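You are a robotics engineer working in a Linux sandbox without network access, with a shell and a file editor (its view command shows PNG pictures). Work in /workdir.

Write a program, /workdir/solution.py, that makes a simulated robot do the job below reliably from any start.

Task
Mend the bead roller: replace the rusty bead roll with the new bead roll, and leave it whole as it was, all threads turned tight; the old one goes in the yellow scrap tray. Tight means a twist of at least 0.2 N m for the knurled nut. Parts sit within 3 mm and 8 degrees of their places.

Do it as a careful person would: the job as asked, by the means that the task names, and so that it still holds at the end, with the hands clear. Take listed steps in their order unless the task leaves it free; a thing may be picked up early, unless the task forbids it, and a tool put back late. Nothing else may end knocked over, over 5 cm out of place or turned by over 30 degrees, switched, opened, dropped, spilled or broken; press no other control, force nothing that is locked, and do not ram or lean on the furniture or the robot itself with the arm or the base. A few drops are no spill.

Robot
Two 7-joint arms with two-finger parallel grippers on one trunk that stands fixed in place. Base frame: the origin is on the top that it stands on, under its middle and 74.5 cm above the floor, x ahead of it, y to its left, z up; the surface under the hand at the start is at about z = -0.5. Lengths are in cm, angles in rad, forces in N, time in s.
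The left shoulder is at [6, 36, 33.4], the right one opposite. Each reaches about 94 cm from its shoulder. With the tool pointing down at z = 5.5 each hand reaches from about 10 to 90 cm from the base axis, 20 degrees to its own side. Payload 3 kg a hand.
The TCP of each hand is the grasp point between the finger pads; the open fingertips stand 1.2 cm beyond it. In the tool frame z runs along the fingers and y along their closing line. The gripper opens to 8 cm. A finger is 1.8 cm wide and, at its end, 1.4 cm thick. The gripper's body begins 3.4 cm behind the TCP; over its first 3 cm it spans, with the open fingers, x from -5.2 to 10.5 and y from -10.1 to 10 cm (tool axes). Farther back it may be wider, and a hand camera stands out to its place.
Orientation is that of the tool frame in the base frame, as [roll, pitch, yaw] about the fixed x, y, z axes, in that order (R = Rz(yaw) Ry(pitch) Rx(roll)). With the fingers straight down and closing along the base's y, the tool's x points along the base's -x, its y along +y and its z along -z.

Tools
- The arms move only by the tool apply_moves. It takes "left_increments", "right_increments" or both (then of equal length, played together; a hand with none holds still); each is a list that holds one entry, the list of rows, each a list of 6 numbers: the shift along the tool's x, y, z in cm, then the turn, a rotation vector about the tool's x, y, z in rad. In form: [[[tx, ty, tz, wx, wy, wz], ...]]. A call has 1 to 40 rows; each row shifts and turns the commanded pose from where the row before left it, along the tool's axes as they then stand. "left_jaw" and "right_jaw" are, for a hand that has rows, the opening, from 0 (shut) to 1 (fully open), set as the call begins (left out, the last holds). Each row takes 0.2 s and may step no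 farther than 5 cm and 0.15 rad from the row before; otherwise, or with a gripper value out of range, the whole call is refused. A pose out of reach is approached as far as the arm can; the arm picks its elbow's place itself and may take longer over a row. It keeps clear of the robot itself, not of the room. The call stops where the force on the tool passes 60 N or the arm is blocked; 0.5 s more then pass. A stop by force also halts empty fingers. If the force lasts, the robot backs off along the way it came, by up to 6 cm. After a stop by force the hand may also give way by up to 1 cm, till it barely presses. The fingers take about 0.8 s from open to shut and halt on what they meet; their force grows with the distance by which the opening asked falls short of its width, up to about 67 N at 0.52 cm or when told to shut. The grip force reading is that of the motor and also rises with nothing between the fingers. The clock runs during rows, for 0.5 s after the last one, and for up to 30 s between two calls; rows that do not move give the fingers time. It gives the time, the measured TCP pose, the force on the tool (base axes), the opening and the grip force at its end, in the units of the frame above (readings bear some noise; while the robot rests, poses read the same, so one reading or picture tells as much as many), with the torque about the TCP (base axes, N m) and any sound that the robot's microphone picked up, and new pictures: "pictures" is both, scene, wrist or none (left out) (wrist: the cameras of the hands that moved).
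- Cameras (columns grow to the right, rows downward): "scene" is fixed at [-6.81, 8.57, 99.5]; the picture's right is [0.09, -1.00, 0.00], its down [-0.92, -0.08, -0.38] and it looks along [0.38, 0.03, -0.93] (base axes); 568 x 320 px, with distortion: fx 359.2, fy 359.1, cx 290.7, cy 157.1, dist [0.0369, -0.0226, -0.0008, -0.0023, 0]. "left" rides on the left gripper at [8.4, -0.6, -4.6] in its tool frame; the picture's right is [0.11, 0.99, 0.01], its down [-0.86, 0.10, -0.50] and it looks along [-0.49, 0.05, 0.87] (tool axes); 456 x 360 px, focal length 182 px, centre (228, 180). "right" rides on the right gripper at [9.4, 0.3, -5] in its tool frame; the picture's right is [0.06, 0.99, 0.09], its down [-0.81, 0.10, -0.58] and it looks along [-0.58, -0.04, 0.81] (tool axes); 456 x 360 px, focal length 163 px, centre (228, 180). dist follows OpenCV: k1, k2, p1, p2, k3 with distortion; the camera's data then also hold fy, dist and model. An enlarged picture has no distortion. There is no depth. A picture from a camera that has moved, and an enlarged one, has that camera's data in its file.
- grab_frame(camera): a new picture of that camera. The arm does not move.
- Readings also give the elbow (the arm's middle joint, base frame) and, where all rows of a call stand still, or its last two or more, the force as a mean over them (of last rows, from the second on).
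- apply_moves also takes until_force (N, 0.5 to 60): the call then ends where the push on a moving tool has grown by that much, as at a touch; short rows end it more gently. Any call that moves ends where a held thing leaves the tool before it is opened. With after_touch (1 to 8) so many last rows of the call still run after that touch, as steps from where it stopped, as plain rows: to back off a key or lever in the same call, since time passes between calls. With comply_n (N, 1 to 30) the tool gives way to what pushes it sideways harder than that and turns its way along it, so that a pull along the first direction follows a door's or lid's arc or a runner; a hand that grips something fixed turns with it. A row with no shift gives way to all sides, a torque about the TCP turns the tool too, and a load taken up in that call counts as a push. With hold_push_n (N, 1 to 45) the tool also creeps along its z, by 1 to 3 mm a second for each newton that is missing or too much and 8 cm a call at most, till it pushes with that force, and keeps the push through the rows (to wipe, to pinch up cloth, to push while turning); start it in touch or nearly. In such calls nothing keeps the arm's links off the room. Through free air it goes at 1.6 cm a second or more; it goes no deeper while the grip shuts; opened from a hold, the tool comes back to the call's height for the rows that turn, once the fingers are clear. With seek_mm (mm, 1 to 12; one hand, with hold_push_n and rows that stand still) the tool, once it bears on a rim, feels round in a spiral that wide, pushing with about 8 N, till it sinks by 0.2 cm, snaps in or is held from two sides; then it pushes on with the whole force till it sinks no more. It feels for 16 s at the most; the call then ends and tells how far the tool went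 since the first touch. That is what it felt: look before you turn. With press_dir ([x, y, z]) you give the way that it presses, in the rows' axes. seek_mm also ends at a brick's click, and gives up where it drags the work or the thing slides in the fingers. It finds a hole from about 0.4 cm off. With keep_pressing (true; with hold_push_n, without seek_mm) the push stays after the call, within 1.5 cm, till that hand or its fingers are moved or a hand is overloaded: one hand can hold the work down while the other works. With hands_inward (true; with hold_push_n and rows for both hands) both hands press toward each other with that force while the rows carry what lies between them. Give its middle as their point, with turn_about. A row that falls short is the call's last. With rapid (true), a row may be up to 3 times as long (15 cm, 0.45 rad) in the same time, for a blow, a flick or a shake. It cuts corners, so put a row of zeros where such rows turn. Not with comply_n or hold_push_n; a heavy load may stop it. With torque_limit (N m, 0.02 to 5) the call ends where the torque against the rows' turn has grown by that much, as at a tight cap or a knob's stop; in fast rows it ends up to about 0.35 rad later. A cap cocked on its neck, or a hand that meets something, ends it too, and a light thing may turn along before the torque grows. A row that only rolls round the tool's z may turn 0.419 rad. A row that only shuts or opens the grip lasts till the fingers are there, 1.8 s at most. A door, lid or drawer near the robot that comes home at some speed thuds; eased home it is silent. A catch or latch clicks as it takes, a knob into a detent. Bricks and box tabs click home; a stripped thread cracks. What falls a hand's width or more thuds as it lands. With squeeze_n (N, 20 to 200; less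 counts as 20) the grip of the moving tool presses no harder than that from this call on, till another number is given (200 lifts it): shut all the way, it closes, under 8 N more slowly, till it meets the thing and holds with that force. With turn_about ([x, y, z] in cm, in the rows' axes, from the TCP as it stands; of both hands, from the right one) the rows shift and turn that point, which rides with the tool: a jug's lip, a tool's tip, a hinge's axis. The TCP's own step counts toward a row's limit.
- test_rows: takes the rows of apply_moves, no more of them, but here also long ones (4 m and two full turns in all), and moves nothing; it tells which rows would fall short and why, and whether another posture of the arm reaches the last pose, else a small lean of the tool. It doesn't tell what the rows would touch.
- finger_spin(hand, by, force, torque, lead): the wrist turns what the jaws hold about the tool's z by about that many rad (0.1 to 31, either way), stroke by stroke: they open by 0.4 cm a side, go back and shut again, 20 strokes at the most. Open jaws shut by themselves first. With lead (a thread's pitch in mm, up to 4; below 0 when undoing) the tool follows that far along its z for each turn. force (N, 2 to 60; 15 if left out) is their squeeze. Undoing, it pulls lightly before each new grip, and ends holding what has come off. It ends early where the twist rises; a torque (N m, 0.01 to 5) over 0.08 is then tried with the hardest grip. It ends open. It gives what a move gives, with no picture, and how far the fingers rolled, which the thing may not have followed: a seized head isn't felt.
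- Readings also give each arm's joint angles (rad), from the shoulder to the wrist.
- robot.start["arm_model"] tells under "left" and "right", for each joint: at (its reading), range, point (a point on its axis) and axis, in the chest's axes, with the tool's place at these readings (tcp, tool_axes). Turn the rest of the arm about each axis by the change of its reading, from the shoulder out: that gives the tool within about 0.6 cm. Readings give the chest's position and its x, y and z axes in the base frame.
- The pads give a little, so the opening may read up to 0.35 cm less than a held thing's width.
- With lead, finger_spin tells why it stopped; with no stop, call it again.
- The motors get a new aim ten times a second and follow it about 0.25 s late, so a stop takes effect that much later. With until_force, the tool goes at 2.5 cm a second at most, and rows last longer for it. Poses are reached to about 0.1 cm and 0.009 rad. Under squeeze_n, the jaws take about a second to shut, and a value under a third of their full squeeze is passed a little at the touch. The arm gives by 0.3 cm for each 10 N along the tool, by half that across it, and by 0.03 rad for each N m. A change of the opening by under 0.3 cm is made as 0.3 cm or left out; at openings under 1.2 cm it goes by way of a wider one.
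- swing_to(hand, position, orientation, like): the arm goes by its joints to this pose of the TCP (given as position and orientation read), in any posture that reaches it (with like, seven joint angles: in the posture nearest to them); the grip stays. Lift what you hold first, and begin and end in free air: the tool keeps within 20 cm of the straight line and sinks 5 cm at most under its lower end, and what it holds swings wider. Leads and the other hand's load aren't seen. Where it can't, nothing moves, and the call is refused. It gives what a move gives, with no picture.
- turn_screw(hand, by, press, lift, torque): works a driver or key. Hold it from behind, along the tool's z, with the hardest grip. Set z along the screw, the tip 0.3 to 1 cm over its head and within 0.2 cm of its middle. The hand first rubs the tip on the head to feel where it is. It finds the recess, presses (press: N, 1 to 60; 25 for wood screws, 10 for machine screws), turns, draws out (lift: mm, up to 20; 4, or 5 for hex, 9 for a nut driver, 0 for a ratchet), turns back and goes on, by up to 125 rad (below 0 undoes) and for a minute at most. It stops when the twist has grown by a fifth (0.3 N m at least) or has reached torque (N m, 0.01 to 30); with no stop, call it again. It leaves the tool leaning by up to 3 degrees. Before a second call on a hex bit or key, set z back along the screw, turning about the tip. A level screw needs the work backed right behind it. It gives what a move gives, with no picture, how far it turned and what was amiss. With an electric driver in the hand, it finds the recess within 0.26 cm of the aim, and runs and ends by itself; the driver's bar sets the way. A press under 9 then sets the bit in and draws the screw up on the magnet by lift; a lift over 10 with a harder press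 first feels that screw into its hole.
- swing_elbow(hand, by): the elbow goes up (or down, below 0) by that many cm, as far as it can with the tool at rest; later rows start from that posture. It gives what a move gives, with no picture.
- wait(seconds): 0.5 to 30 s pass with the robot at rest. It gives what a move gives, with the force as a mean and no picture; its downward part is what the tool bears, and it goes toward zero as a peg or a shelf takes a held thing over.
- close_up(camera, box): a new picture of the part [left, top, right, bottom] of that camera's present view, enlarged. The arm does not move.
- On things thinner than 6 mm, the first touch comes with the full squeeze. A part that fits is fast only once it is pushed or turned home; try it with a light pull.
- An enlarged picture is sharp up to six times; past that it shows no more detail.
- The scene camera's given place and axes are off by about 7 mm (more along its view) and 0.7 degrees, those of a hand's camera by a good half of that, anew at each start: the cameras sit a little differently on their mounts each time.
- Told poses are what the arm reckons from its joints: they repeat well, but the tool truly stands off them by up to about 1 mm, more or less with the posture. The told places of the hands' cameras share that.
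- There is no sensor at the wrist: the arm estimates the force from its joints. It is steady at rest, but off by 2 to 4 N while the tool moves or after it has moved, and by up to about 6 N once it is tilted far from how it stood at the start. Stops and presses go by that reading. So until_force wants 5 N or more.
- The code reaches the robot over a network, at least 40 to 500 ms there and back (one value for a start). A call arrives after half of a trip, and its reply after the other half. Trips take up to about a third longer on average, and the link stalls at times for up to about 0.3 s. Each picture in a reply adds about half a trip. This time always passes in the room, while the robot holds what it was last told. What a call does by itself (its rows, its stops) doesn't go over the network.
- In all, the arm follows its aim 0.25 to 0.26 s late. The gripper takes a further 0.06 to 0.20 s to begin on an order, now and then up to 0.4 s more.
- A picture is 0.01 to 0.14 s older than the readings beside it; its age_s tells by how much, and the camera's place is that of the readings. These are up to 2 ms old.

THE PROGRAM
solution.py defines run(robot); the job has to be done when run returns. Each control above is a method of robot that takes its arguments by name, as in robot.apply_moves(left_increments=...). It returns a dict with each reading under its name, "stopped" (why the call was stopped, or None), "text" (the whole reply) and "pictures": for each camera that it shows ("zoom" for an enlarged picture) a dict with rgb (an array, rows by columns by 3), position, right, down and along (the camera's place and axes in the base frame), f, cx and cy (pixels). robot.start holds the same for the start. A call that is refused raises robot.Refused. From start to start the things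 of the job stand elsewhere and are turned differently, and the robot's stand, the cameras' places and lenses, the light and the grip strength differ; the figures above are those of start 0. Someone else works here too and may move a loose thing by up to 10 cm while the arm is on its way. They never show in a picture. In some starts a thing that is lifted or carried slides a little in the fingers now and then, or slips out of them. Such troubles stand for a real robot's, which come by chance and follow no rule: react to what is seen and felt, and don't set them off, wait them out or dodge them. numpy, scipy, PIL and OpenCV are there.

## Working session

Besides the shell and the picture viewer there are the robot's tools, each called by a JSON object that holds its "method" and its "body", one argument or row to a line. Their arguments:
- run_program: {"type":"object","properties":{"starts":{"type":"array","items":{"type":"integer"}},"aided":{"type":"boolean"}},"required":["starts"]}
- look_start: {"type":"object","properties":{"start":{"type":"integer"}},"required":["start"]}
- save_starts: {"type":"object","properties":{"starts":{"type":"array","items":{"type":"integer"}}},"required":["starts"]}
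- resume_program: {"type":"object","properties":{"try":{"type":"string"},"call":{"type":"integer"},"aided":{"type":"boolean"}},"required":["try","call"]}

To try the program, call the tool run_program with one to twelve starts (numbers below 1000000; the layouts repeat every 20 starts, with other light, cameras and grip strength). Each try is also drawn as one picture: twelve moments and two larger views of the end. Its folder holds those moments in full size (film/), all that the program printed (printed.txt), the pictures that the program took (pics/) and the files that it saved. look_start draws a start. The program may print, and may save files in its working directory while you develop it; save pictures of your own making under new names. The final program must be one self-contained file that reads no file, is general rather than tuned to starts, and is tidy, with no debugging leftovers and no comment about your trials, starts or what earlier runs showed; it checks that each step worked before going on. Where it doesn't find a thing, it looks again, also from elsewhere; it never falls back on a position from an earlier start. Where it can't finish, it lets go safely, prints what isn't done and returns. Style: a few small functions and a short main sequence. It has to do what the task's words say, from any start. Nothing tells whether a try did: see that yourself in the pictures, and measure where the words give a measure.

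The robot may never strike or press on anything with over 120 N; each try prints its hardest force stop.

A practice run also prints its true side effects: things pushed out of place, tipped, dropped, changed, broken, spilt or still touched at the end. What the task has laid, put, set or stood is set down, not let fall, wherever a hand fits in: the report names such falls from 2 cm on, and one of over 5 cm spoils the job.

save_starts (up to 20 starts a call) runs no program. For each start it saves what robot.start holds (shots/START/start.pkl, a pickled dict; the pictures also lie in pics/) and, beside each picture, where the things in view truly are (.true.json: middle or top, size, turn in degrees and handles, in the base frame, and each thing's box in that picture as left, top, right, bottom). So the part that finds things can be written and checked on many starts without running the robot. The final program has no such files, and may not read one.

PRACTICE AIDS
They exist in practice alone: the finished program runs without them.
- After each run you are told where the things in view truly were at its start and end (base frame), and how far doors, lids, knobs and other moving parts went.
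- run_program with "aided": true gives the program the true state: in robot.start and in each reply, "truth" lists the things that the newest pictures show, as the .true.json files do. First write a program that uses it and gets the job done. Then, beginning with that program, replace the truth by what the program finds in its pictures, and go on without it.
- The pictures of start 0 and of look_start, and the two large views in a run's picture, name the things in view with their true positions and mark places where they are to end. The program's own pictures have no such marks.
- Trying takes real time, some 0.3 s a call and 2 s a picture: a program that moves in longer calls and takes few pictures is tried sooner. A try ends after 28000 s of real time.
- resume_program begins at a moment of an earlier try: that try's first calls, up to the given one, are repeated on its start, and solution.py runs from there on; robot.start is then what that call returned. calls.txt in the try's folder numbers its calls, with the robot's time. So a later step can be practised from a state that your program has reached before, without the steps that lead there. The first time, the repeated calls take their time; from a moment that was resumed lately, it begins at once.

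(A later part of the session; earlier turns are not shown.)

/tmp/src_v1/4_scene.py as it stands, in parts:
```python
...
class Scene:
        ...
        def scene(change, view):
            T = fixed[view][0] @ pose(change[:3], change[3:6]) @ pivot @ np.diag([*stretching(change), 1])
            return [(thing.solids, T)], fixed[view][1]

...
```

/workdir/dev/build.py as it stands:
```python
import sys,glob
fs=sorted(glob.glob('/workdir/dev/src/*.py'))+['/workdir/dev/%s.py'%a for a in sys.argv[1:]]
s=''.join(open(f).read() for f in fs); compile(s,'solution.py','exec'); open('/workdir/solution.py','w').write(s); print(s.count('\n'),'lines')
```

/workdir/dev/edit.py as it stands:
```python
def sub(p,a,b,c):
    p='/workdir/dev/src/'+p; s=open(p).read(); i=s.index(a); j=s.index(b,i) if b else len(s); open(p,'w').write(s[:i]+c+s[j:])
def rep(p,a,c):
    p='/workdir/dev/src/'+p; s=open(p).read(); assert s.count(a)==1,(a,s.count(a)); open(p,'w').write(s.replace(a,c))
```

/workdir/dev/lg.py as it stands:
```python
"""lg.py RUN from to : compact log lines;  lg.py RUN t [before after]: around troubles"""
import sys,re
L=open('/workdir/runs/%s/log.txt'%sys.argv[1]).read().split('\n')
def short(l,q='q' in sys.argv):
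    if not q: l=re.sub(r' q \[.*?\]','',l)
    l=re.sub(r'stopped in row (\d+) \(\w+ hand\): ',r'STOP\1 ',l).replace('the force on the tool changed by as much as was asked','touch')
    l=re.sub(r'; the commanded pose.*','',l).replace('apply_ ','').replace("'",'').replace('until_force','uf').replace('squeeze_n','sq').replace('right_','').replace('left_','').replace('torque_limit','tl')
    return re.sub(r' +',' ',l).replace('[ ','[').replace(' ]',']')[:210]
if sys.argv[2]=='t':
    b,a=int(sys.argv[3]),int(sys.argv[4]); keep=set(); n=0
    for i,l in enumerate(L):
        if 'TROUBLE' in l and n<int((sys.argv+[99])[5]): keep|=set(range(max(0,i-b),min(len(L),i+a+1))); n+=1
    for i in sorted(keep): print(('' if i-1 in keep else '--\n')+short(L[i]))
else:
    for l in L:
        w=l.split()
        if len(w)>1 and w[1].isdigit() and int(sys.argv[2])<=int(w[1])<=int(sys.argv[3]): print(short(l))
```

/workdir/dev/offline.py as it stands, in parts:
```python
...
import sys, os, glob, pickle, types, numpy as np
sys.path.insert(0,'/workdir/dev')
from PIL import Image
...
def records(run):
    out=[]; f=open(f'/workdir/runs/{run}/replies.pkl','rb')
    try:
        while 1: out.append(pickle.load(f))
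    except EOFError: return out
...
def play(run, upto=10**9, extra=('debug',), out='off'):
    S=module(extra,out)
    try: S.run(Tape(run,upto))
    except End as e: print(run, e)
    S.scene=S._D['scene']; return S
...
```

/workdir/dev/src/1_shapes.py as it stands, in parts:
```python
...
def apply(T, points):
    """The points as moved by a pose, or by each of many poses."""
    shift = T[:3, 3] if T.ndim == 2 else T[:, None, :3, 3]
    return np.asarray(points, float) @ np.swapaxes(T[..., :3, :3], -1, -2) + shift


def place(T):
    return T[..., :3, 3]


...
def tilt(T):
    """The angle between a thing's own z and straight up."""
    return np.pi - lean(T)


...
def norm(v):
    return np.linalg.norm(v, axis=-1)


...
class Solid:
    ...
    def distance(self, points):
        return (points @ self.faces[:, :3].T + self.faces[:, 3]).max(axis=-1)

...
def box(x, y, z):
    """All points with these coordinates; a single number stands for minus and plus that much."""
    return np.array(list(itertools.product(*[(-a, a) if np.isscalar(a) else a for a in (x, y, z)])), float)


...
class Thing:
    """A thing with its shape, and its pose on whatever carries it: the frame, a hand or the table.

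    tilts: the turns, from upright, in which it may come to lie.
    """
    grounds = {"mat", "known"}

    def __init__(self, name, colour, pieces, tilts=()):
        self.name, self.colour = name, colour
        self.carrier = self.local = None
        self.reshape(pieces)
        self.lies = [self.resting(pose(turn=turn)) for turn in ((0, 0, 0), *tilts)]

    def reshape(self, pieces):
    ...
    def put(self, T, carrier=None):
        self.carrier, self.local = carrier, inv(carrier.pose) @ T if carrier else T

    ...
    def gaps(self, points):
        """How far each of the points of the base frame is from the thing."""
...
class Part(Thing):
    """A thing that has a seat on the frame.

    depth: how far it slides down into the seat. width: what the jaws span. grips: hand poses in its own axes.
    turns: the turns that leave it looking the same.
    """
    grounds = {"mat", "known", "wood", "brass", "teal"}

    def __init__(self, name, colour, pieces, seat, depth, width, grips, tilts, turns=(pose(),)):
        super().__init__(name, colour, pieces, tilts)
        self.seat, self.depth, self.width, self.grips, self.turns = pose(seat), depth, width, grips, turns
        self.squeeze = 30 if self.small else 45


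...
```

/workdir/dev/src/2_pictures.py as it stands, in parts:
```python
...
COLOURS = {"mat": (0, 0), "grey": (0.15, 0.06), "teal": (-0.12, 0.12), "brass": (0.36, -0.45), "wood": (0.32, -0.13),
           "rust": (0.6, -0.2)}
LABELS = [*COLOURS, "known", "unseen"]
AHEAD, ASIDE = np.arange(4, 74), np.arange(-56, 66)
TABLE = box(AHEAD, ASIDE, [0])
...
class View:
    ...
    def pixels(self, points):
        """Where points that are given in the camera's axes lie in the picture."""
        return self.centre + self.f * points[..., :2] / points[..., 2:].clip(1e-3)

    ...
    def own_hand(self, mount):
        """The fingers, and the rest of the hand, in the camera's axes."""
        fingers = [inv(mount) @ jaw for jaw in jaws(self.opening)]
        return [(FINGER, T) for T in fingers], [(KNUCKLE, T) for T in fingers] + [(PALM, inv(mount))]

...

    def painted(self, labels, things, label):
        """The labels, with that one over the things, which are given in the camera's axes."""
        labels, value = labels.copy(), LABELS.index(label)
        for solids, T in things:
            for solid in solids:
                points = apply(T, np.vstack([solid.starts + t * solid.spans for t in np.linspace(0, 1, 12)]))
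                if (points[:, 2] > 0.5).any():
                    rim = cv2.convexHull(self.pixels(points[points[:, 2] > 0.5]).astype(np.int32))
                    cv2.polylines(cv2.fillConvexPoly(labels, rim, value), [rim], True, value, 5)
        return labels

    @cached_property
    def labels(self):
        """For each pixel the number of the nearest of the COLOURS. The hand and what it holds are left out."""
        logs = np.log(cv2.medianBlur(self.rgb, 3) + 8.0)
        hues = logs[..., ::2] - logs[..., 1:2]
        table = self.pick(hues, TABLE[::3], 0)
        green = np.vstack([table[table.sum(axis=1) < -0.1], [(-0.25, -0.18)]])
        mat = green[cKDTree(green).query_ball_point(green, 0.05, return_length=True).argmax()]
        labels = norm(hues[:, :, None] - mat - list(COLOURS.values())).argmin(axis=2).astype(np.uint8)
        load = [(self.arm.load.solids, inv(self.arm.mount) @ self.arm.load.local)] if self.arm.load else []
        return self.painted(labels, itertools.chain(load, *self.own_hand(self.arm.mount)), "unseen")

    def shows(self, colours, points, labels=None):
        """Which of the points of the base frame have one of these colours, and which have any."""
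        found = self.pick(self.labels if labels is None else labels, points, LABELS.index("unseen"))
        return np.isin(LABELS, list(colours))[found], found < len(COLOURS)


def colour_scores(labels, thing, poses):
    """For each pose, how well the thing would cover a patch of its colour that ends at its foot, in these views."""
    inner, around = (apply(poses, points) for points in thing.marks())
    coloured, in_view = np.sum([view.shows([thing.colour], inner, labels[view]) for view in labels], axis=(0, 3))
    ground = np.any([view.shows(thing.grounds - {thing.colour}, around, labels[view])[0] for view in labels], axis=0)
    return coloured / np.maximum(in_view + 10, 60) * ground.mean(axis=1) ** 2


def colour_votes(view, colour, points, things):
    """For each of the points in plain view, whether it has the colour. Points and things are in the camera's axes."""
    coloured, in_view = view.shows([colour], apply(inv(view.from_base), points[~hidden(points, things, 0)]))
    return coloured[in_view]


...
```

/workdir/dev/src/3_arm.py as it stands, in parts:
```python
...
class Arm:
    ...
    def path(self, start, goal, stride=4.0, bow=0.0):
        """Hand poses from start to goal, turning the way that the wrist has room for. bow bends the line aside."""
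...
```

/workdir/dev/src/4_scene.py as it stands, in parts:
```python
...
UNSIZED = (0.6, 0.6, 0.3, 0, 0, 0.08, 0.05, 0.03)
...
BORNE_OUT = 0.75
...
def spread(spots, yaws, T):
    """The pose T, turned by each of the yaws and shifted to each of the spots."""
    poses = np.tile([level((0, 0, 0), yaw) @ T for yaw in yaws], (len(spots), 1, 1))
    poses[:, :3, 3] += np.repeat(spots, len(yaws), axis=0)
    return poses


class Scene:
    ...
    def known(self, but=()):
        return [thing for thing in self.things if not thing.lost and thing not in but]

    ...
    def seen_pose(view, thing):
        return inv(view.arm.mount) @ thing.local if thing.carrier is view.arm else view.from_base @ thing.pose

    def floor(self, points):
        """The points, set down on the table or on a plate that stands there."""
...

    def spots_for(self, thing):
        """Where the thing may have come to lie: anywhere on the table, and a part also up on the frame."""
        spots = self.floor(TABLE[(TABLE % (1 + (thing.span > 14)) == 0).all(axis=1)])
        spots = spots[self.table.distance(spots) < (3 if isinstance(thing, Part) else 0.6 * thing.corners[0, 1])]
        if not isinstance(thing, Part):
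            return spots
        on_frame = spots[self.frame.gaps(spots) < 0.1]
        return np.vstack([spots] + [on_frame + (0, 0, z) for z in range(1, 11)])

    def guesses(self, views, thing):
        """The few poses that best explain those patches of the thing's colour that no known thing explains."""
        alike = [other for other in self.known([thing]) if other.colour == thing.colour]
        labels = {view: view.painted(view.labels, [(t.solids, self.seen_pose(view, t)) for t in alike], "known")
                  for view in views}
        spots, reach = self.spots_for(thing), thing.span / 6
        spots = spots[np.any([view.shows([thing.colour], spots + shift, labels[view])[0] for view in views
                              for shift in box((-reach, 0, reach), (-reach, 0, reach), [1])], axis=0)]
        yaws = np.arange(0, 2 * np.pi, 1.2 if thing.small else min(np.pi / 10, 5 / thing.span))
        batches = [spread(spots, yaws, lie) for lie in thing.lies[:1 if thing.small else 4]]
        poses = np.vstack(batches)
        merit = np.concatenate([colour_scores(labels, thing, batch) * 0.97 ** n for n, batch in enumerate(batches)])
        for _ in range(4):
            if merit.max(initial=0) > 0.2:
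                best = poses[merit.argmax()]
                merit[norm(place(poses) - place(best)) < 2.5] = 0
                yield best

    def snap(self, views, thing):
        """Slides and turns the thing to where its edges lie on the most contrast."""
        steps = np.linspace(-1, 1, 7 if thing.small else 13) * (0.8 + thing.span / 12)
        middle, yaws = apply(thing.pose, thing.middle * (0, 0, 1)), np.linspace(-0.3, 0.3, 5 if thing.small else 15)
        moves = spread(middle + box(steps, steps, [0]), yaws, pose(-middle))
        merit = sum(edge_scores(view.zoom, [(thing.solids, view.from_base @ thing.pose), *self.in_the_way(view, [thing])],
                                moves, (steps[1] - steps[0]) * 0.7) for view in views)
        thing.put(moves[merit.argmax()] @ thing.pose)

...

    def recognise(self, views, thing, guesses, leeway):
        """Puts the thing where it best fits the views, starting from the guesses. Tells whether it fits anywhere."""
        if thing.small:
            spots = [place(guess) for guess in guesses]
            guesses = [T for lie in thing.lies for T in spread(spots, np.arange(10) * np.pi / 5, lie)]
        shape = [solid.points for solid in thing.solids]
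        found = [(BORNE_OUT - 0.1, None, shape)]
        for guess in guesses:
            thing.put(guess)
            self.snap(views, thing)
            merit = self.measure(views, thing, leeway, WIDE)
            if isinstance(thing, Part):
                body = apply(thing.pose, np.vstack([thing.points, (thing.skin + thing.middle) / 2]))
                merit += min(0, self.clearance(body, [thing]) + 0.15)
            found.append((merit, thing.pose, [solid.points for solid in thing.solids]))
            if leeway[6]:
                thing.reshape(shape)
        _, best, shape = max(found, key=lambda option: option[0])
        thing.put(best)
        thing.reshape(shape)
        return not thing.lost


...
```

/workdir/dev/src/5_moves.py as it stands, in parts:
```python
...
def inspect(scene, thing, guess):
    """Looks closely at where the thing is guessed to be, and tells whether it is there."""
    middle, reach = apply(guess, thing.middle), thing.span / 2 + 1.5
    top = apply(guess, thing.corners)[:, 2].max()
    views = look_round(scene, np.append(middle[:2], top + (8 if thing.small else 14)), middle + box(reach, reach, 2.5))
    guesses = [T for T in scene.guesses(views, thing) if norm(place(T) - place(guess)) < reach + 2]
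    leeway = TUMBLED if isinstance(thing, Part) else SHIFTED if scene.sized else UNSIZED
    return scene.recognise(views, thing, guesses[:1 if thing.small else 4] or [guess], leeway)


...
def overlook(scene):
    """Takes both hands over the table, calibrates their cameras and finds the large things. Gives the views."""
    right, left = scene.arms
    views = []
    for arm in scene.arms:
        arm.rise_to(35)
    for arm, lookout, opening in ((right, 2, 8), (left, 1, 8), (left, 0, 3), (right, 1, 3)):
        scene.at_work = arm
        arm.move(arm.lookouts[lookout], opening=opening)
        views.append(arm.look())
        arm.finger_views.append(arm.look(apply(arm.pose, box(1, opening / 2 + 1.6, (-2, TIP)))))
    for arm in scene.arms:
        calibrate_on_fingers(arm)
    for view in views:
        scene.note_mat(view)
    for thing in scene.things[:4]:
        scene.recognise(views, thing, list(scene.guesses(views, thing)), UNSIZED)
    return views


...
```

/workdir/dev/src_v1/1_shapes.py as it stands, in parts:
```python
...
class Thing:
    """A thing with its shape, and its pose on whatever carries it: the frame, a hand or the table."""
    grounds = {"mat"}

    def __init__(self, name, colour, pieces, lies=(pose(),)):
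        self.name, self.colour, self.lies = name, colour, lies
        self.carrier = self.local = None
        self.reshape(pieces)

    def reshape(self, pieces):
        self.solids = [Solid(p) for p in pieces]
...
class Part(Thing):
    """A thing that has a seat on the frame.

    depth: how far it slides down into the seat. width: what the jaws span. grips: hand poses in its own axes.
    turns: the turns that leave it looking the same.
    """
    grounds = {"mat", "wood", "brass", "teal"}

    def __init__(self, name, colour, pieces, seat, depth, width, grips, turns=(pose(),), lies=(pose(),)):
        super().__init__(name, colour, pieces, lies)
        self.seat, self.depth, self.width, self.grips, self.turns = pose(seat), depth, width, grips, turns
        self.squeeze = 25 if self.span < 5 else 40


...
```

View /workdir/runs/020_start4/m006.jpg

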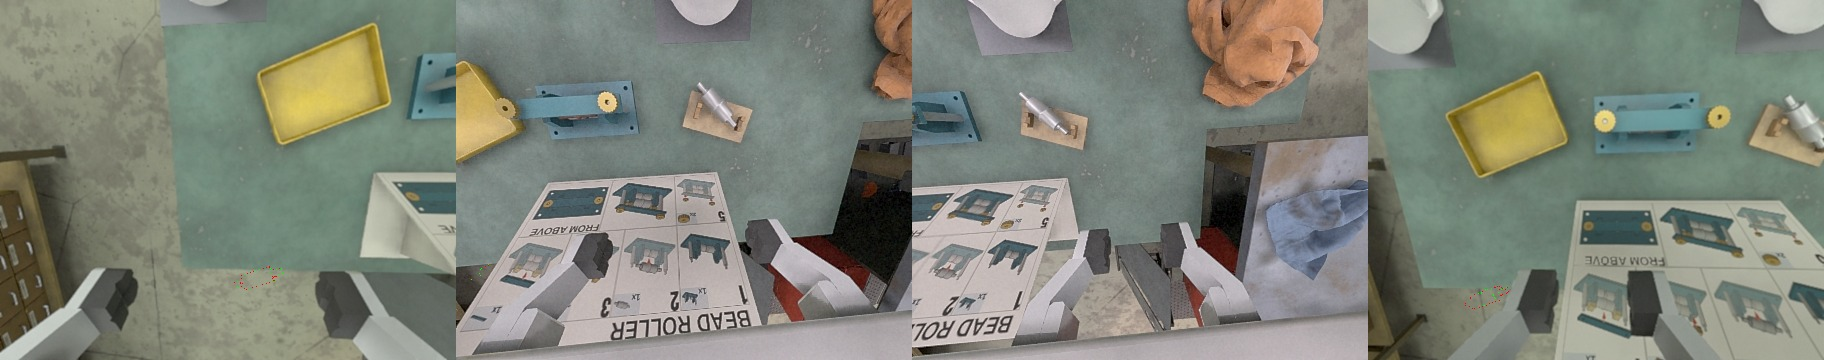

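```bash
cd /workdir && cat > /tmp/e.py <<'EOF'
import sys; sys.path.insert(0,'/workdir/dev')
from edit import *
rep('1_shapes.py','grounds = {"mat", "known"}','grounds = {"mat"}')
rep('1_shapes.py','grounds = {"mat", "known", "wood", "brass", "teal"}','grounds = {"mat", "wood", "brass", "teal"}')
rep('2_pictures.py','LABELS = [*COLOURS, "known", "unseen"]','LABELS, UNSEEN = [*COLOURS, "unseen"], len(COLOURS)')
sub('2_pictures.py','    def painted(','    @cached_property','''    def without(self, labels, things):
        """The labels, blanked out over the things, which are given in the camera's axes."""
        labels = labels.copy()
        for solids, T in things:
            for solid in solids:
                points = apply(T, np.vstack([solid.starts + t * solid.spans for t in np.linspace(0, 1, 12)]))
                if (points[:, 2] > 0.5).any():
                    rim = cv2.convexHull(self.pixels(points[points[:, 2] > 0.5]).astype(np.int32))
                    cv2.polylines(cv2.fillConvexPoly(labels, rim, UNSEEN), [rim], True, UNSEEN, 5)
        return labels

''')
rep('2_pictures.py','return self.painted(labels, itertools.chain(load, *self.own_hand(self.arm.mount)), "unseen")','return self.without(labels, itertools.chain(load, *self.own_hand(self.arm.mount)))')
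rep('2_pictures.py','points, LABELS.index("unseen"))','points, UNSEEN)')
rep('2_pictures.py','found < len(COLOURS)','found != UNSEEN')
sub('2_pictures.py','    ground = np.any([view.shows','\n\ndef colour_votes','''    ground, shown = np.any([view.shows(thing.grounds - {thing.colour}, around, labels[view]) for view in labels], axis=0)
    return coloured / np.maximum(in_view + 10, 60) * np.where(shown, ground, 0.7).mean(axis=1) ** 2
''')
sub('4_scene.py','    def spots_for(','    def snap(','''    def spots_for(self, thing):
        """Where the thing may have come to lie: anywhere on the table, and a part also up on the frame."""
        spots = self.floor(TABLE[(TABLE % (1 + (thing.span > 14)) == 0).all(axis=1)])
        if not isinstance(thing, Part):
            return spots
        on_frame = spots[self.frame.gaps(spots) < 0.1]
        return np.vstack([spots] + [on_frame + (0, 0, z) for z in range(1, 11)])

    def guesses(self, views, thing):
        """The few poses that best explain those patches of the thing's colour that no known thing explains."""
        alike = [other for other in self.known([thing]) if other.colour == thing.colour]
        labels = {view: view.without(view.labels, [(other.solids, self.seen_pose(view, other)) for other in alike])
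                  for view in views}
        spots, reach = self.spots_for(thing), thing.span / 6
        spots = spots[np.any([view.shows([thing.colour], spots + shift, labels[view])[0] for view in views
                              for shift in box((-reach, 0, reach), (-reach, 0, reach), [1])], axis=0)]
        yaws = np.arange(0, 2 * np.pi, 1.2 if thing.small else min(np.pi / 10, 5 / thing.span))
        poses = np.vstack([spread(spots, yaws, lie) for lie in thing.lies[:1 if thing.small else 4]])
        poses = poses[self.table.distance(apply(poses, [thing.middle])[:, 0]) < -thing.span / 10]
        merit = np.concatenate([colour_scores(labels, thing, batch) for batch in np.array_split(poses, 8)])
        merit *= 1 - 0.2 * tilt(poses)
        for _ in range(4):
            if merit.max(initial=0) > 0.2:
                best = poses[merit.argmax()]
                merit[norm(place(poses) - place(best)) < 2.5] = 0
                yield best

''')
EOF
python3 /tmp/e.py; cat > /tmp/s.py <<'EOF'
import sys; sys.path.insert(0,'/workdir/dev')
import offline,re
for run in sys.argv[2:]:
    S=offline.play(run,extra=('debug','only_survey'),out=sys.argv[1])
    for l in open('log.txt'):
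        if re.search(r' R\d+ (leaflet|new|scrap)|Trace|Error',l): print('   ',re.sub(r' +',' ',l)[14:130].rstrip())
EOF
(python3 /tmp/s.py off 020_start4 021_start2{0,1,2,3} > /tmp/o1 2>&1 & python3 /tmp/s.py off2 021_start2{5,6,7,8,9} 021_start30 > /tmp/o2 2>&1; wait); cat /tmp/o1 /tmp/o2 | grep -v mended
```

```text
clock 35 calls 24 pics 16 real 12 cpu 12
    scrap tray OK 4 4 ERR [ 0.16 -0.04 -0.32] yaw -0 tilt 0/0 0.6s [0.85 0.98] [0.69 1. ] [0.6 1. ]
    leaflet OK 4 4 ERR [ 0.53 -0.03 0.15] yaw 1 tilt 0/0 0.7s [0.76 0.77] [0.75 0.77] [0.46 0.89]
    new roll OK 4 4 ERR [-0.06 -0.08 0.05] yaw 0 tilt 11/1 0.6s [0.58 0.95] [0.57 0.95] [0.3 0.84]
clock 39 calls 25 pics 16 real 14 cpu 26
    scrap tray OK 4 4 ERR [ 0.48 0.04 -0.17] yaw -0 tilt 0/0 0.5s [0.73 1. ] [0.42 0.86] [0.41 0.82]
    leaflet OK 4 4 ERR [0.4 0.27 0.01] yaw 0 tilt 0/0 0.7s [0.71 0.83] [0.7 0.83] [0.68 0.84]
    new roll OK 4 4 ERR [-0.01 0.21 -0.06] yaw 3 tilt 12/0 0.6s [0.48 0.98] [0.46 0.98] [0.44 0.98]
clock 33 calls 26 pics 16 real 14 cpu 40
    scrap tray OK 4 4 ERR [ 0.04 -0.1 -0.03] yaw 0 tilt 0/0 0.5s [0.93 1. ] [0.55 0.8 ] [0.53 0.75]
    leaflet OK 4 4 ERR [ 0.31 0.05 -0.1 ] yaw -0 tilt 0/0 0.6s [0.69 0.88] [0.56 0.88] [0.51 0.74]
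    new roll OK 4 4 ERR [ 0.08 0.11 -0.03] yaw -1 tilt 12/1 0.6s [0.61 0.98] [0.61 0.96] [0.31 0.96]
Trying again: the right arm does not reach that far.
021_start22 differs at call 15: apply_moves, was grab_frame
    scrap tray OK 4 4 ERR [-0.03 0.22 -0.1 ] yaw -0 tilt 0/0 0.5s [0.8 1. ] [0.8 1. ] [0.37 0.86]
    leaflet OK 4 4 ERR [0.54 0.04 0.31] yaw -0 tilt 0/0 0.6s [0.57 0.61] [0.5 0.73] [0.5 0.68]
clock 40 calls 26 pics 16 real 12 cpu 58
    scrap tray OK 4 4 ERR [-0.05 0.1 -0.03] yaw -0 tilt 0/0 0.6s [0.87 1. ] [0.87 1. ] [0.31 0.65]
    leaflet OK 4 4 ERR [0.39 0.1 0.37] yaw 0 tilt 0/0 0.6s [0.77 0.87] [0.76 0.86] [0.75 0.88]
    new roll OK 4 4 ERR [ 0.03 0.26 -0.01] yaw -0 tilt 12/1 0.6s [0.47 0.95] [0.35 0.99] [0.41 0.85]
clock 44 calls 25 pics 16 real 14 cpu 15
    scrap tray OK 4 4 ERR [-0.28 -0.85 -0.19] yaw 1 tilt 0/0 0.6s [0.72 1. ] [0.68 1. ] [0.4 0.72]
    leaflet OK 4 4 ERR [ 0.48 -0.03 0.3 ] yaw -1 tilt 0/0 0.6s [0.81 0.92] [0.81 0.91] [0.81 0.9 ]
    new roll OK 4 4 ERR [-0.01 0.11 -0.09] yaw 1 tilt 11/0 0.6s [0.63 0.96] [0.3 0.92] [0.27 0.97]
clock 45 calls 24 pics 16 real 14 cpu 28
    scrap tray OK 4 4 ERR [-0.05 0.04 -0.15] yaw 0 tilt 0/0 0.6s [0.91 1. ] [0.8 1. ] [0.59 0.92]
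    leaflet OK 4 4 ERR [0.13 0.12 0.26] yaw 0 tilt 0/0 0.7s [0.72 0.86] [0.7 0.88] [0.56 0.81]
    new roll OK 4 4 ERR [ 0.08 -0.09 -0.06] yaw 0 tilt 11/0 0.6s [0.58 0.97] [0.41 0.93] [0.44 0.82]
clock 33 calls 26 pics 16 real 12 cpu 40
    scrap tray OK 4 4 ERR [ 0.07 -0.19 -0.23] yaw -0 tilt 0/0 0.5s [0.85 1. ] [0.67 0.99] [0.48 0.79]
    leaflet OK 4 4 ERR [ 0.41 0.01 -0.01] yaw -0 tilt 0/0 0.7s [0.7 0.67] [0.67 0.68] [0.67 0.68]
    new roll OK 4 4 ERR [-0.17 0.1 0.03] yaw -1 tilt 11/1 0.6s [0.59 0.96] [0.3 0.91] [0.37 0.73]
clock 36 calls 25 pics 16 real 15 cpu 55
    scrap tray OK 4 4 ERR [ 0.13 0. -0.34] yaw -0 tilt 0/0 0.6s [0.86 1. ] [0.81 1. ] [0.72 1. ]
    leaflet OK 4 4 ERR [0.34 0.02 0.04] yaw -0 tilt 0/0 0.7s [0.66 0.83] [0.63 0.82] [0.56 0.84]
    new roll OK 4 4 ERR [-0.07 0.02 0.03] yaw 0 tilt 11/0 0.6s [0.55 1. ] [0.47 0.92] [0.41 0.99]
clock 35 calls 25 pics 16 real 13 cpu 68
    scrap tray OK 4 4 ERR [0.38 0.26 0.1 ] yaw -0 tilt 0/0 0.5s [0.75 1. ] [0.44 0.71] [0.42 0.71]
    leaflet OK 4 4 ERR [0.44 0.17 0.07] yaw -0 tilt 0/0 0.6s [0.83 0.92] [0.84 0.91] [0.83 0.91]
    new roll OK 4 4 ERR [-0.07 0.05 -0. ] yaw -1 tilt 11/1 0.6s [0.59 0.99] [0.59 0.98] [0.35 0.97]
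clock 31 calls 25 pics 16 real 11 cpu 80
    scrap tray OK 4 4 ERR [ 0.09 -0.03 -0.17] yaw -0 tilt 0/0 0.5s [0.84 1. ] [0.77 1. ] [0.49 0.77]
    leaflet OK 4 4 ERR [0.89 0.01 0.37] yaw -0 tilt 0/0 0.6s [0.8 0.78] [0.78 0.81] [0.79 0.78]
    new roll OK 4 4 ERR [-0.05 -0.16 0.08] yaw -0 tilt 11/0 0.6s [0.63 0.97] [0.48 0.87] [0.44 0.88]
```

```bash
cd /workdir && python3 dev/offline.py 021_start22 12 only_survey >/dev/null; ls runs/off
```

```text
log.txt
replies.pkl
```

View /workdir/runs/off/m004.jpg

```text
The path /workdir/runs/off/m004.jpg does not exist. Please provide a valid path.
```

```bash
cd /workdir && python3 dev/offline.py 021_start22 14 only_survey >/dev/null; ls runs/off
```

```text
log.txt
m001.jpg
m002.jpg
m003.jpg
m004.jpg
replies.pkl
```

View /workdir/runs/off/m004.jpg

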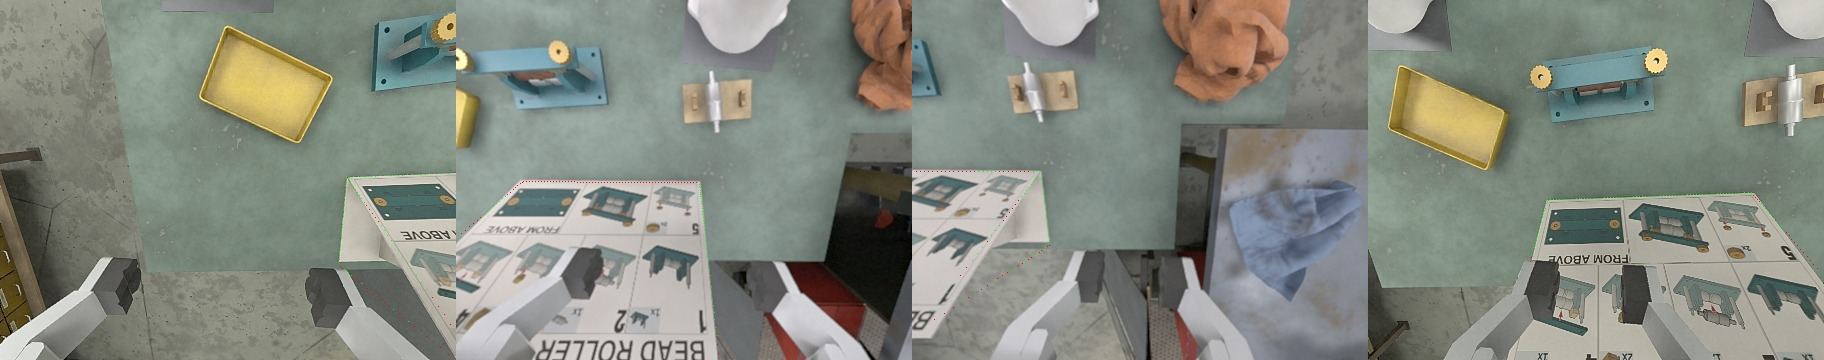

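```bash
cd /workdir && grep -n "def without\|def guesses\|table.distance" dev/src/*.py && grep -n "def attempt" -A18 dev/src/6_steps.py
```

```text
dev/src/2_pictures.py:71:    def without(self, labels, things):
dev/src/4_scene.py:94:    def guesses(self, views, thing):
dev/src/4_scene.py:104:        poses = poses[self.table.distance(apply(poses, [thing.middle])[:, 0]) < -thing.span / 10]
dev/src/6_steps.py:118:    prices = 0.25 * norm(spots - place(arm.pose)) + 0.7 * (scene.table.distance(spots) + 9).clip(0)
302:def attempt(step, scene, *parts):
303-    """Does a step. If it goes wrong, the hand is emptied and the step begins anew from what is then seen."""
304-    for failures in range(8):
305-        try:
306-            if failures and scene.at_work.load:
307-                put_on_mat(scene, scene.at_work)
308-            for thing in (scene.frame, scene.tray):
309-                if thing.lost and step not in (overlook, withdraw):
310-                    find(scene, thing)
311-            for part in parts:
312-                set_right(scene, part)
313-            return step(scene, *parts)
314-        except Trouble as trouble:
315-            if failures == 7:
316-                raise
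317-            print(f"Trying again: {trouble}.")
318-
319-
320-def survey(scene):
```

```bash
cd /workdir && cat > /tmp/e.py <<'EOF'
import sys; sys.path.insert(0,'/workdir/dev')
from edit import *
rep('5_moves.py','''        scene.recognise(views, thing, list(scene.guesses(views, thing)), UNSIZED)
''','''        guesses = list(scene.guesses(views, thing))
        if guesses and not scene.recognise(views, thing, guesses, UNSIZED):
            thing.put(guesses[0])
''')
rep('4_scene.py','def recognise(self, views, thing, guesses, leeway):','def recognise(self, views, thing, guesses, leeway, least=BORNE_OUT):')
rep('4_scene.py','found = [(BORNE_OUT - 0.1, None, shape)]','found = [(least, None, shape)]')
rep('5_moves.py','or [guess], leeway)','or [guess], leeway, 0.9)')
EOF
python3 /tmp/e.py && python3 dev/build.py debug
```

```text
1438 lines
```

{"method": "run_program", "body": {
  "starts": [4,7,8,9],
  "aided": true
}}

```text
start 4: the program ran to its end; ended at 457 s after 173 calls; force stops 0; side effects: none; picture: runs/022_start4/film.png
truly, at the start (base frame, cm): bead roller frame middle [27.5, 10.3, 5.3], turned -90.0 degrees; new bead roll middle [28.1, 37.6, 2.9], turned -138.0 degrees; bridge bar middle [27.5, 10.3, 9.5], turned -90.0 degrees; bearing keeper middle [27.5, 15.2, 7.9], turned -90.0 degrees; bearing keeper middle [27.6, 5.5, 7.9], turned -90.0 degrees; knurled nut middle [27.5, 18.1, 10.8], turned -39.0 degrees; knurled nut middle [27.6, 2.6, 10.7], turned 41.0 degrees; rusty bead roll middle [27.5, 10.3, 6.1], turned -90.0 degrees; yellow scrap tray top [27.6, -16.2, 0.3], turned -70.0 degrees; bead roller leaflet middle [52.9, 17.2, 13.2], turned -91.0 degrees
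truly, at the end (base frame, cm): bead roller frame middle [27.6, 10.3, 5.3], turned -89.0 degrees; new bead roll middle [28.1, 37.6, 2.9], turned -138.0 degrees; bridge bar middle [51.0, -24.0, 0.4], turned -135.0 degrees; bearing keeper middle [15.0, 21.1, 1.2], turned -75.0 degrees; bearing keeper middle [39.1, -12.0, 1.2], turned -120.0 degrees; knurled nut middle [15.1, 15.1, 0.6], turned -63.0 degrees; knurled nut middle [15.0, 2.9, 0.6], turned 82.0 degrees; rusty bead roll middle [27.5, 10.3, 6.1], turned -89.0 degrees; roll rest middle [30.5, 38.2, 1.7], turned -109.0 degrees; bead roller leaflet middle [52.9, 17.2, 13.2], turned -91.0 degrees; scrap tray middle [27.6, -16.2, 1.4], turned -70.0 degrees; shop rag middle [51.0, 91.4, 17.0], its own corners [[46.0, 98.0, 16.2], [53.0, 99.2, 16.3], [63.2, 90.1, 18.8], [47.0, 79.3, 16.4]], 53% lying open
Trying again: the right arm does not reach that far.
Trying again: the right arm does not reach that far.
Trying again: the right arm does not reach that far.
Trying again: the right arm does not reach that far.
Trying again: the right arm does not reach that far.
Trying again: the right arm does not reach that far.
Trying again: the right arm does not reach that far.
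Giving up: the right arm does not reach that far. Not done: scrap (rusty roll), fit (new roll), fit (keeper), fit (keeper), fit (bridge bar), screw on (knurled nut), screw on (knurled nut).
Trying again: the right arm does not reach that far.
Trying again: the right arm does not reach that far.
Trying again: the right arm does not reach that far.
Trying again: the right arm does not reach that far.
Trying again: the right arm does not reach that far.
Trying again: the right arm does not reach that far.
Trying again: the right arm does not reach that far.
The hands are not clear: the right arm does not reach that far.
clock 456 calls 173 pics 54 real 643 cpu 160

start 7: the program ran to its end; ended at 503 s after 172 calls; force stops 0; side effects: none; picture: runs/022_start7/film.png
truly, at the start (base frame, cm): bead roller frame middle [26.4, 15.1, 5.2], turned -75.0 degrees; new bead roll middle [25.9, 40.6, 2.8], turned -161.0 degrees; bridge bar middle [26.4, 15.1, 9.3], turned -75.0 degrees; bearing keeper middle [25.1, 19.7, 7.7], turned -75.0 degrees; bearing keeper middle [27.6, 10.5, 7.7], turned -75.0 degrees; knurled nut middle [24.4, 22.4, 10.4], turned 170.0 degrees; knurled nut middle [28.3, 7.8, 10.5], turned 177.0 degrees; rusty bead roll middle [26.4, 15.1, 5.9], turned -75.0 degrees; bead roller leaflet middle [49.1, 11.8, 13.2], turned -96.0 degrees; roll rest middle [25.3, 42.3, 1.6], turned -89.0 degrees
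truly, at the end (base frame, cm): bead roller frame middle [26.3, 15.1, 5.2], turned -75.0 degrees; new bead roll middle [25.9, 40.6, 2.8], turned -161.0 degrees; bridge bar middle [45.0, -24.0, 0.3], turned -120.0 degrees; bearing keeper middle [32.9, 30.1, 1.1], turned -75.0 degrees; bearing keeper middle [17.9, 0.1, 1.1], turned -60.0 degrees; knurled nut middle [12.0, 17.9, 0.6], turned 9.0 degrees; knurled nut middle [15.0, 5.9, 0.6], turned -62.0 degrees; rusty bead roll middle [22.6, -15.9, 2.0], turned -61.0 degrees; yellow scrap tray top [22.7, -15.8, 0.3], turned -74.0 degrees; roll rest middle [25.3, 42.3, 1.6], turned -89.0 degrees; shop rag middle [55.3, 86.2, 17.0], its own corners [[51.1, 93.3, 16.1], [58.2, 93.7, 16.2], [67.3, 83.5, 18.8], [49.9, 74.7, 16.4]], 53% lying open; orange t-shirt middle [20.2, 81.1, 4.0], its own corners (two of the hem, then the upper outer ends) [[9.3, 82.3, 0.7], [22.0, 82.1, 0.0], [9.5, 71.8, 1.0], [13.2, 88.7, 0.0]], the middle of its top edge [31.8, 77.8, 0.4], 13% lying open
Trying again: the right arm does not reach that far.
Trying again: the right arm does not reach that far.
Trying again: the right arm does not reach that far.
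Trying again: the right arm does not reach that far.
Trying again: the right arm does not reach that far.
Trying again: the right arm does not reach that far.
Trying again: the right arm does not reach that far.
Giving up: the right arm does not reach that far. Not done: fit (new roll), fit (keeper), fit (keeper), fit (bridge bar), screw on (knurled nut), screw on (knurled nut).
clock 503 calls 172 pics 59 real 716 cpu 225

start 8: the program ran to its end; ended at 347 s after 141 calls; force stops 0; side effects: br block1 is still touched; picture: runs/022_start8/film.png
truly, at the start (base frame, cm): bead roller frame middle [23.2, 11.6, 5.0], turned -159.0 degrees; new bead roll middle [25.7, 43.4, 2.6], turned -156.0 degrees; bridge bar middle [23.2, 11.6, 9.2], turned -159.0 degrees; knurled nut middle [30.4, 14.4, 10.5], turned -30.0 degrees; knurled nut middle [15.9, 8.8, 10.5], turned 3.0 degrees; yellow scrap tray top [31.7, -12.9, 0.1], turned -89.0 degrees; bead roller leaflet middle [52.9, 8.8, 13.0], turned -85.0 degrees
truly, at the end (base frame, cm): bead roller frame middle [23.2, 11.6, 5.0], turned -158.0 degrees; new bead roll middle [25.7, 43.4, 2.6], turned -156.0 degrees; bridge bar middle [54.0, -30.0, 0.1], turned 135.0 degrees; bearing keeper middle [27.7, 13.4, 7.6], turned -158.0 degrees; bearing keeper middle [18.0, 21.4, 31.2], turned 172.0 degrees; knurled nut middle [27.0, 27.0, 0.4], turned -60.0 degrees; knurled nut middle [17.9, -6.0, 0.4], turned -35.0 degrees; rusty bead roll middle [23.1, 11.6, 5.8], turned -158.0 degrees; yellow scrap tray top [31.7, -12.9, 0.1], turned -89.0 degrees; roll rest middle [22.9, 44.3, 1.4], turned -84.0 degrees; shop rag middle [42.7, 93.1, 16.8], its own corners [[37.1, 99.2, 15.9], [43.9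, 101.0, 16.0], [55.0, 93.0, 18.6], [39.9, 80.7, 16.1]], 53% lying open; bead roller leaflet middle [52.9, 8.8, 13.0], turned -85.0 degrees
Trying again: the right arm does not reach that far.
Trying again: the right arm does not reach that far.
Trying again: the right arm does not reach that far.
Trying again: the right arm does not reach that far.
Trying again: the right arm does not reach that far.
Trying again: the right arm does not reach that far.
Trying again: the right arm does not reach that far.
Giving up: the right arm does not reach that far. Not done: lay aside (keeper), lay aside (keeper), scrap (rusty roll), fit (new roll), fit (keeper), fit (keeper), fit (bridge bar), screw on (knurled nut), screw on (knurled nut).
Trying again: the right arm does not reach that far.
Trying again: the right arm does not reach that far.
Trying again: the right arm does not reach that far.
Trying again: the right arm does not reach that far.
Trying again: the right arm does not reach that far.
Trying again: the right arm does not reach that far.
Trying again: the right arm does not reach that far.
The hands are not clear: the right arm does not reach that far.
clock 346 calls 141 pics 42 real 508 cpu 118

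start 9: the program ran to its end; ended at 481 s after 224 calls; force stops 0; side effects: none; picture: runs/022_start9/film.png
truly, at the start (base frame, cm): bead roller frame middle [37.5, 18.6, 5.2], turned -76.0 degrees; new bead roll middle [32.0, 41.4, 2.7], turned 21.0 degrees; bridge bar middle [37.5, 18.6, 9.5], turned -76.0 degrees; bearing keeper middle [36.3, 23.4, 7.8], turned -76.0 degrees; bearing keeper middle [38.8, 13.8, 7.8], turned -76.0 degrees; knurled nut middle [35.6, 26.3, 10.6], turned -76.0 degrees; knurled nut middle [39.5, 10.9, 10.6], turned 177.0 degrees; rusty bead roll middle [37.5, 18.6, 5.9], turned -76.0 degrees; roll rest middle [32.0, 41.4, 1.5], turned -123.0 degrees; bead roller leaflet middle [59.2, 10.1, 13.0], turned -91.0 degrees
truly, at the end (base frame, cm): bead roller frame middle [37.5, 18.6, 5.2], turned -76.0 degrees; new bead roll middle [37.6, 18.6, 5.9], turned -76.0 degrees; bridge bar middle [51.1, -27.0, 0.1], turned -120.0 degrees; bearing keeper middle [17.9, 24.0, 0.9], turned -60.0 degrees; bearing keeper middle [27.0, 6.0, 0.9], turned -75.0 degrees; knurled nut middle [15.2, 15.6, 0.4], turned -28.0 degrees; knurled nut middle [39.0, 0.1, 0.4], turned -6.0 degrees; rusty bead roll middle [27.9, -19.3, 1.9], turned -87.0 degrees; yellow scrap tray top [29.3, -20.0, 0.1], turned -90.0 degrees; roll rest middle [32.0, 41.4, 1.5], turned -123.0 degrees
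Trying again: the right arm does not reach that far.
Trying again: the right arm does not reach that far.
Trying again: the right arm does not reach that far.
Trying again: the right arm does not reach that far.
Trying again: the right arm does not reach that far.
Trying again: the right arm does not reach that far.
Trying again: the right arm does not reach that far.
Giving up: the right arm does not reach that far. Not done: fit (keeper), fit (keeper), fit (bridge bar), screw on (knurled nut), screw on (knurled nut).
clock 481 calls 224 pics 77 real 610 cpu 88
```

```bash
cd /workdir && for s in 4 7 8 9; do echo "== $s"; python3 dev/lg.py 022_start$s t 7 0 2 q; done; python3 - <<'EOF'
import sys; sys.path.insert(0,'/workdir/dev')
import offline,re
for s in (4,7,8,9):
    n=0
    for i,(k,kw,r) in enumerate(offline.records('022_start%d'%s)):
        t=r.get('text','')
        m=re.search(r'.*(out of reach|other arm|fell short|falls short).*',t)
        if m and n<3: n+=1; print(s,i,m.group(0)[:400])
EOF
```

```text
== 4
--
 301.7 154 = lower -0.022
 303.3 155 . r 3 {jaw: 0.49} [15. 21.07 6.58] F [1.6 1.4 -0.6] Mz 0.09 w 3.88 q [0.74 0.67 0.66 2.06 -0.68 0.66 0.03] 
 303.3 157 m036 keeper OK - sc [0.92 1.] d [0.01 0.03 -0.02] [-0.0, 0.004, 0.004] ERR [0.02 -0.09 0.01] yaw 0 tilt 0/1 0.1s
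 303.3 157 > scrap rusty roll
 303.3 157 grip 0.3 right [27.58 8.74 6.38] in part [1.54 0. 0.28] lean 0.15 twist -0.35 strain 0.00 clear 1.05 8.6s
 303.3 157 > reach_for rusty roll right
 316.2 158 . r 16 {jaw: 0.53} [14.98 21.07 6.56] F [1.5 1.4 -0.6] Mz 0.09 w 4.28 q [0.74 0.67 0.66 2.06 -0.68 0.66 0.03] right hand out of reach, approached as far as the arm can: row 1 (row 1: the arm would me
 316.2 158 !! TROUBLE the right arm does not reach that far
 316.2 158 > scrap rusty roll
 316.2 158 grip 0.3 right [27.58 8.74 6.38] in part [1.54 0. 0.28] lean 0.15 twist -0.35 strain 0.00 clear 1.05 8.2s
 316.2 158 > reach_for rusty roll right
 328.1 159 . r 17 {jaw: 0.53} [14.98 21.07 6.56] F [1.6 1.4 -0.7] Mz 0.09 w 4.28 q [0.74 0.67 0.66 2.06 -0.68 0.66 0.03] right hand out of reach, approached as far as the arm can: row 1 (row 1: the arm would me
 328.1 159 !! TROUBLE the right arm does not reach that far
== 7
--
 297.0 162 . r 3 {jaw: 0.53} [24.1 -16.17 6.37] F [0.5 2.1 -1.3] Mz 0.14 w 4.26 q [0.11 0.05 0.71 2.89 -0.16 0.56 -1.14] 
 297.0 163 m043 rusty roll OK - sc [0.74 0.94] d [0.13 0.21 -0.04] [-0.0, -0.009, -0.023] ERR [0.11 -0.01 0.39] yaw -0 tilt 5/18 0.1s
 297.0 163 grip 3.0 left [28.17 41.41 3.09] in part [-2.48 0.04 0.25] lean 0.47 twist 1.02 strain 0.26 clear 0.21 8.9s
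 297.0 163 > fit new roll
 297.0 163 grip 30.9 right [27.27 41.09 3.12] in part [-1.51 0.04 0.27] lean 0.22 twist 1.36 strain 1.74 clear 0.17 11.1s
 297.0 163 > reach_for new roll right
 328.5 164 . r 20 {jaw: 0.53} [26.63 39.73 21.77] F [-1.8 0.7 -1.4] Mz 0.02 w 4.26 q [0.6 1.26 1.34 1.22 -1.33 1.31 -1.68] right hand out of reach, approached as far as the arm can: row 18 (row 18: the arm woul
 328.5 164 !! TROUBLE the right arm does not reach that far
 328.5 164 grip 3.0 left [28.17 41.41 3.09] in part [-2.48 0.04 0.25] lean 0.47 twist 1.02 strain 0.26 clear 0.21 8.9s
 328.5 164 > fit new roll
 328.5 164 grip 30.9 right [27.27 41.09 3.12] in part [-1.51 0.04 0.27] lean 0.22 twist 1.36 strain 1.74 clear 0.17 10.5s
 328.5 164 > reach_for new roll right
 351.2 165 . r 4 {jaw: 0.53} [26.7 39.7 21.6] F [-0.9 1.1 -1.5] Mz 0.01 w 4.26 q [0.6 1.26 1.34 1.22 -1.33 1.3 -1.67] right hand out of reach, approached as far as the arm can: row 2 (row 2: the arm would meet 
 351.2 165 !! TROUBLE the right arm does not reach that far
== 8
--
 238.3 122 m028 keeper OK bead sc [0.96 1.] d [-0.02 0. 0.05] [0.0, 0.006, -0.0] ERR [0.01 0.06 0.08] yaw -0 tilt 0/0 0.0s
 241.0 123 . r 8 {uf: 9} [18.64 9.8 9.09] F [0.6 0.5 0.1] Mz 0.25 w 4.08 q [0.18 0.54 1.02 2.42 -0.89 0.61 -1.6] 
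 242.4 124 . r 1 {sq: 30, jaw: 0.0} [18.64 9.81 9.08] F [0.6 0.5 0.1] Mz 0.25 w 2.67 q [0.18 0.54 1.02 2.42 -0.89 0.61 -1.6] 
 242.4 124 > lift right keeper
 243.6 125 . r 3 {uf: 15} [18.64 9.8 10.54] F [0.5 1.7 -1.3] Mz -0.09 w 2.66 q [0.14 0.51 1.08 2.43 -0.84 0.62 -1.63] 
 243.6 125 > put_on_mat right
 251.2 126 . r 17 [18.03 21.39 32.65] F [-0.3 1.1 -0.7] Mz 0.01 w 2.66 q [0.19 0.37 1.3 1.92 -0.39 1.15 -1.37] right hand out of reach, approached as far as the arm can: row 8 (row 8: the arm would meet the oth
 251.2 126 !! TROUBLE the right arm does not reach that far
 251.2 126 > put_on_mat right
 257.4 127 . r 10 [18.05 21.38 32.63] F [0.9 1.7 -0.7] Mz 0.05 w 2.66 q [0.19 0.37 1.29 1.91 -0.39 1.16 -1.37] right hand out of reach, approached as far as the arm can: row 1 (row 1: the arm would meet the oth
 257.4 127 !! TROUBLE the right arm does not reach that far
== 9
--
 425.0 214 m056 new roll OK bead sc [0.85 1.] d [-0.04 -0.02 0.01] [0.0, -0.004, -0.005] ERR [-0.02 0.01 0.15] yaw 0 tilt 11/18 0.0s
 425.0 214 grip 0.0 right [17.91 23.97 2.2] in part [0. 0. 2.54] lean 0.01 twist -0.05 strain 0.00 clear 1.29 0.0s
 425.0 214 > fit keeper
 425.0 214 grip 0.0 right [17.91 23.97 2.2] in part [0. 0. 2.54] lean 0.01 twist -0.05 strain 0.00 clear 1.29 0.0s
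 425.0 214 > reach_for keeper right
 428.6 215 . l 12 [38.22 56.01 35.11] F [0.8 0.2 -0.4] Mz -0.01 w 4.35 q [-0.19 -0.38 -0.26 2.36 -0.22 1.43 -0.36] 
 440.2 216 . r 28 {jaw: 0.5} [17.57 23.95 34.13] F [0.4 0.1 -0.7] Mz 0.21 w 4.0 q [0.52 0.3 0.96 1.79 -0.26 1.19 -0.56] right hand out of reach, approached as far as the arm can: row 22 (row 22: the arm would m
 440.2 216 !! TROUBLE the right arm does not reach that far
 440.2 216 grip 0.0 right [17.91 23.97 2.2] in part [0. 0. 2.54] lean 0.01 twist -0.05 strain 0.00 clear 1.29 0.0s
 440.2 216 > fit keeper
 440.2 216 grip 0.0 right [17.91 23.97 2.2] in part [0. 0. 2.54] lean 0.01 twist -0.05 strain 0.00 clear 1.29 0.0s
 440.2 216 > reach_for keeper right
 445.5 217 . r 10 {jaw: 0.5} [17.95 23.98 33.32] F [1. 0.2 -2.5] Mz 0.16 w 4.0 q [0.5 0.33 0.97 1.8 -0.29 1.18 -0.54] right hand out of reach, approached as far as the arm can: row 4 (row 4: the arm would meet 
 445.5 217 !! TROUBLE the right arm does not reach that far
4 158 right hand out of reach, approached as far as the arm can: row 1 (row 1: the arm would meet the other arm; short by 3.8 cm and 0.0 rad)
4 159 right hand out of reach, approached as far as the arm can: row 1 (row 1: the arm would meet the other arm; short by 3.8 cm and 0.0 rad)
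4 160 right hand out of reach, approached as far as the arm can: row 1 (row 1: the arm would meet the other arm; short by 3.8 cm and 0.0 rad)
7 164 right hand out of reach, approached as far as the arm can: row 18 (row 18: the arm would meet the other arm; short by 4.0 cm and 0.0 rad)
7 165 right hand out of reach, approached as far as the arm can: row 2 (row 2: the arm would meet the other arm; short by 3.6 cm and 0.0 rad)
7 166 right hand out of reach, approached as far as the arm can: row 2 (row 2: the arm would meet the other arm; short by 4.0 cm and 0.0 rad)
8 126 right hand out of reach, approached as far as the arm can: row 8 (row 8: the arm would meet the other arm; short by 1.2 cm and 0.035 rad)
8 127 right hand out of reach, approached as far as the arm can: row 1 (row 1: the arm would meet the other arm; short by 2.4 cm and 0.07 rad)
8 128 right hand out of reach, approached as far as the arm can: row 1 (row 1: the arm would meet the other arm; short by 2.4 cm and 0.07 rad)
9 216 right hand out of reach, approached as far as the arm can: row 22 (row 22: the arm would meet the other arm; short by 2.3 cm and 0.0 rad)
9 217 right hand out of reach, approached as far as the arm can: row 4 (row 4: the arm would meet the other arm; short by 1.6 cm and 0.0 rad)
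9 218 right hand out of reach, approached as far as the arm can: row 4 (row 4: the arm would meet the other arm; short by 1.6 cm and 0.0 rad)
```

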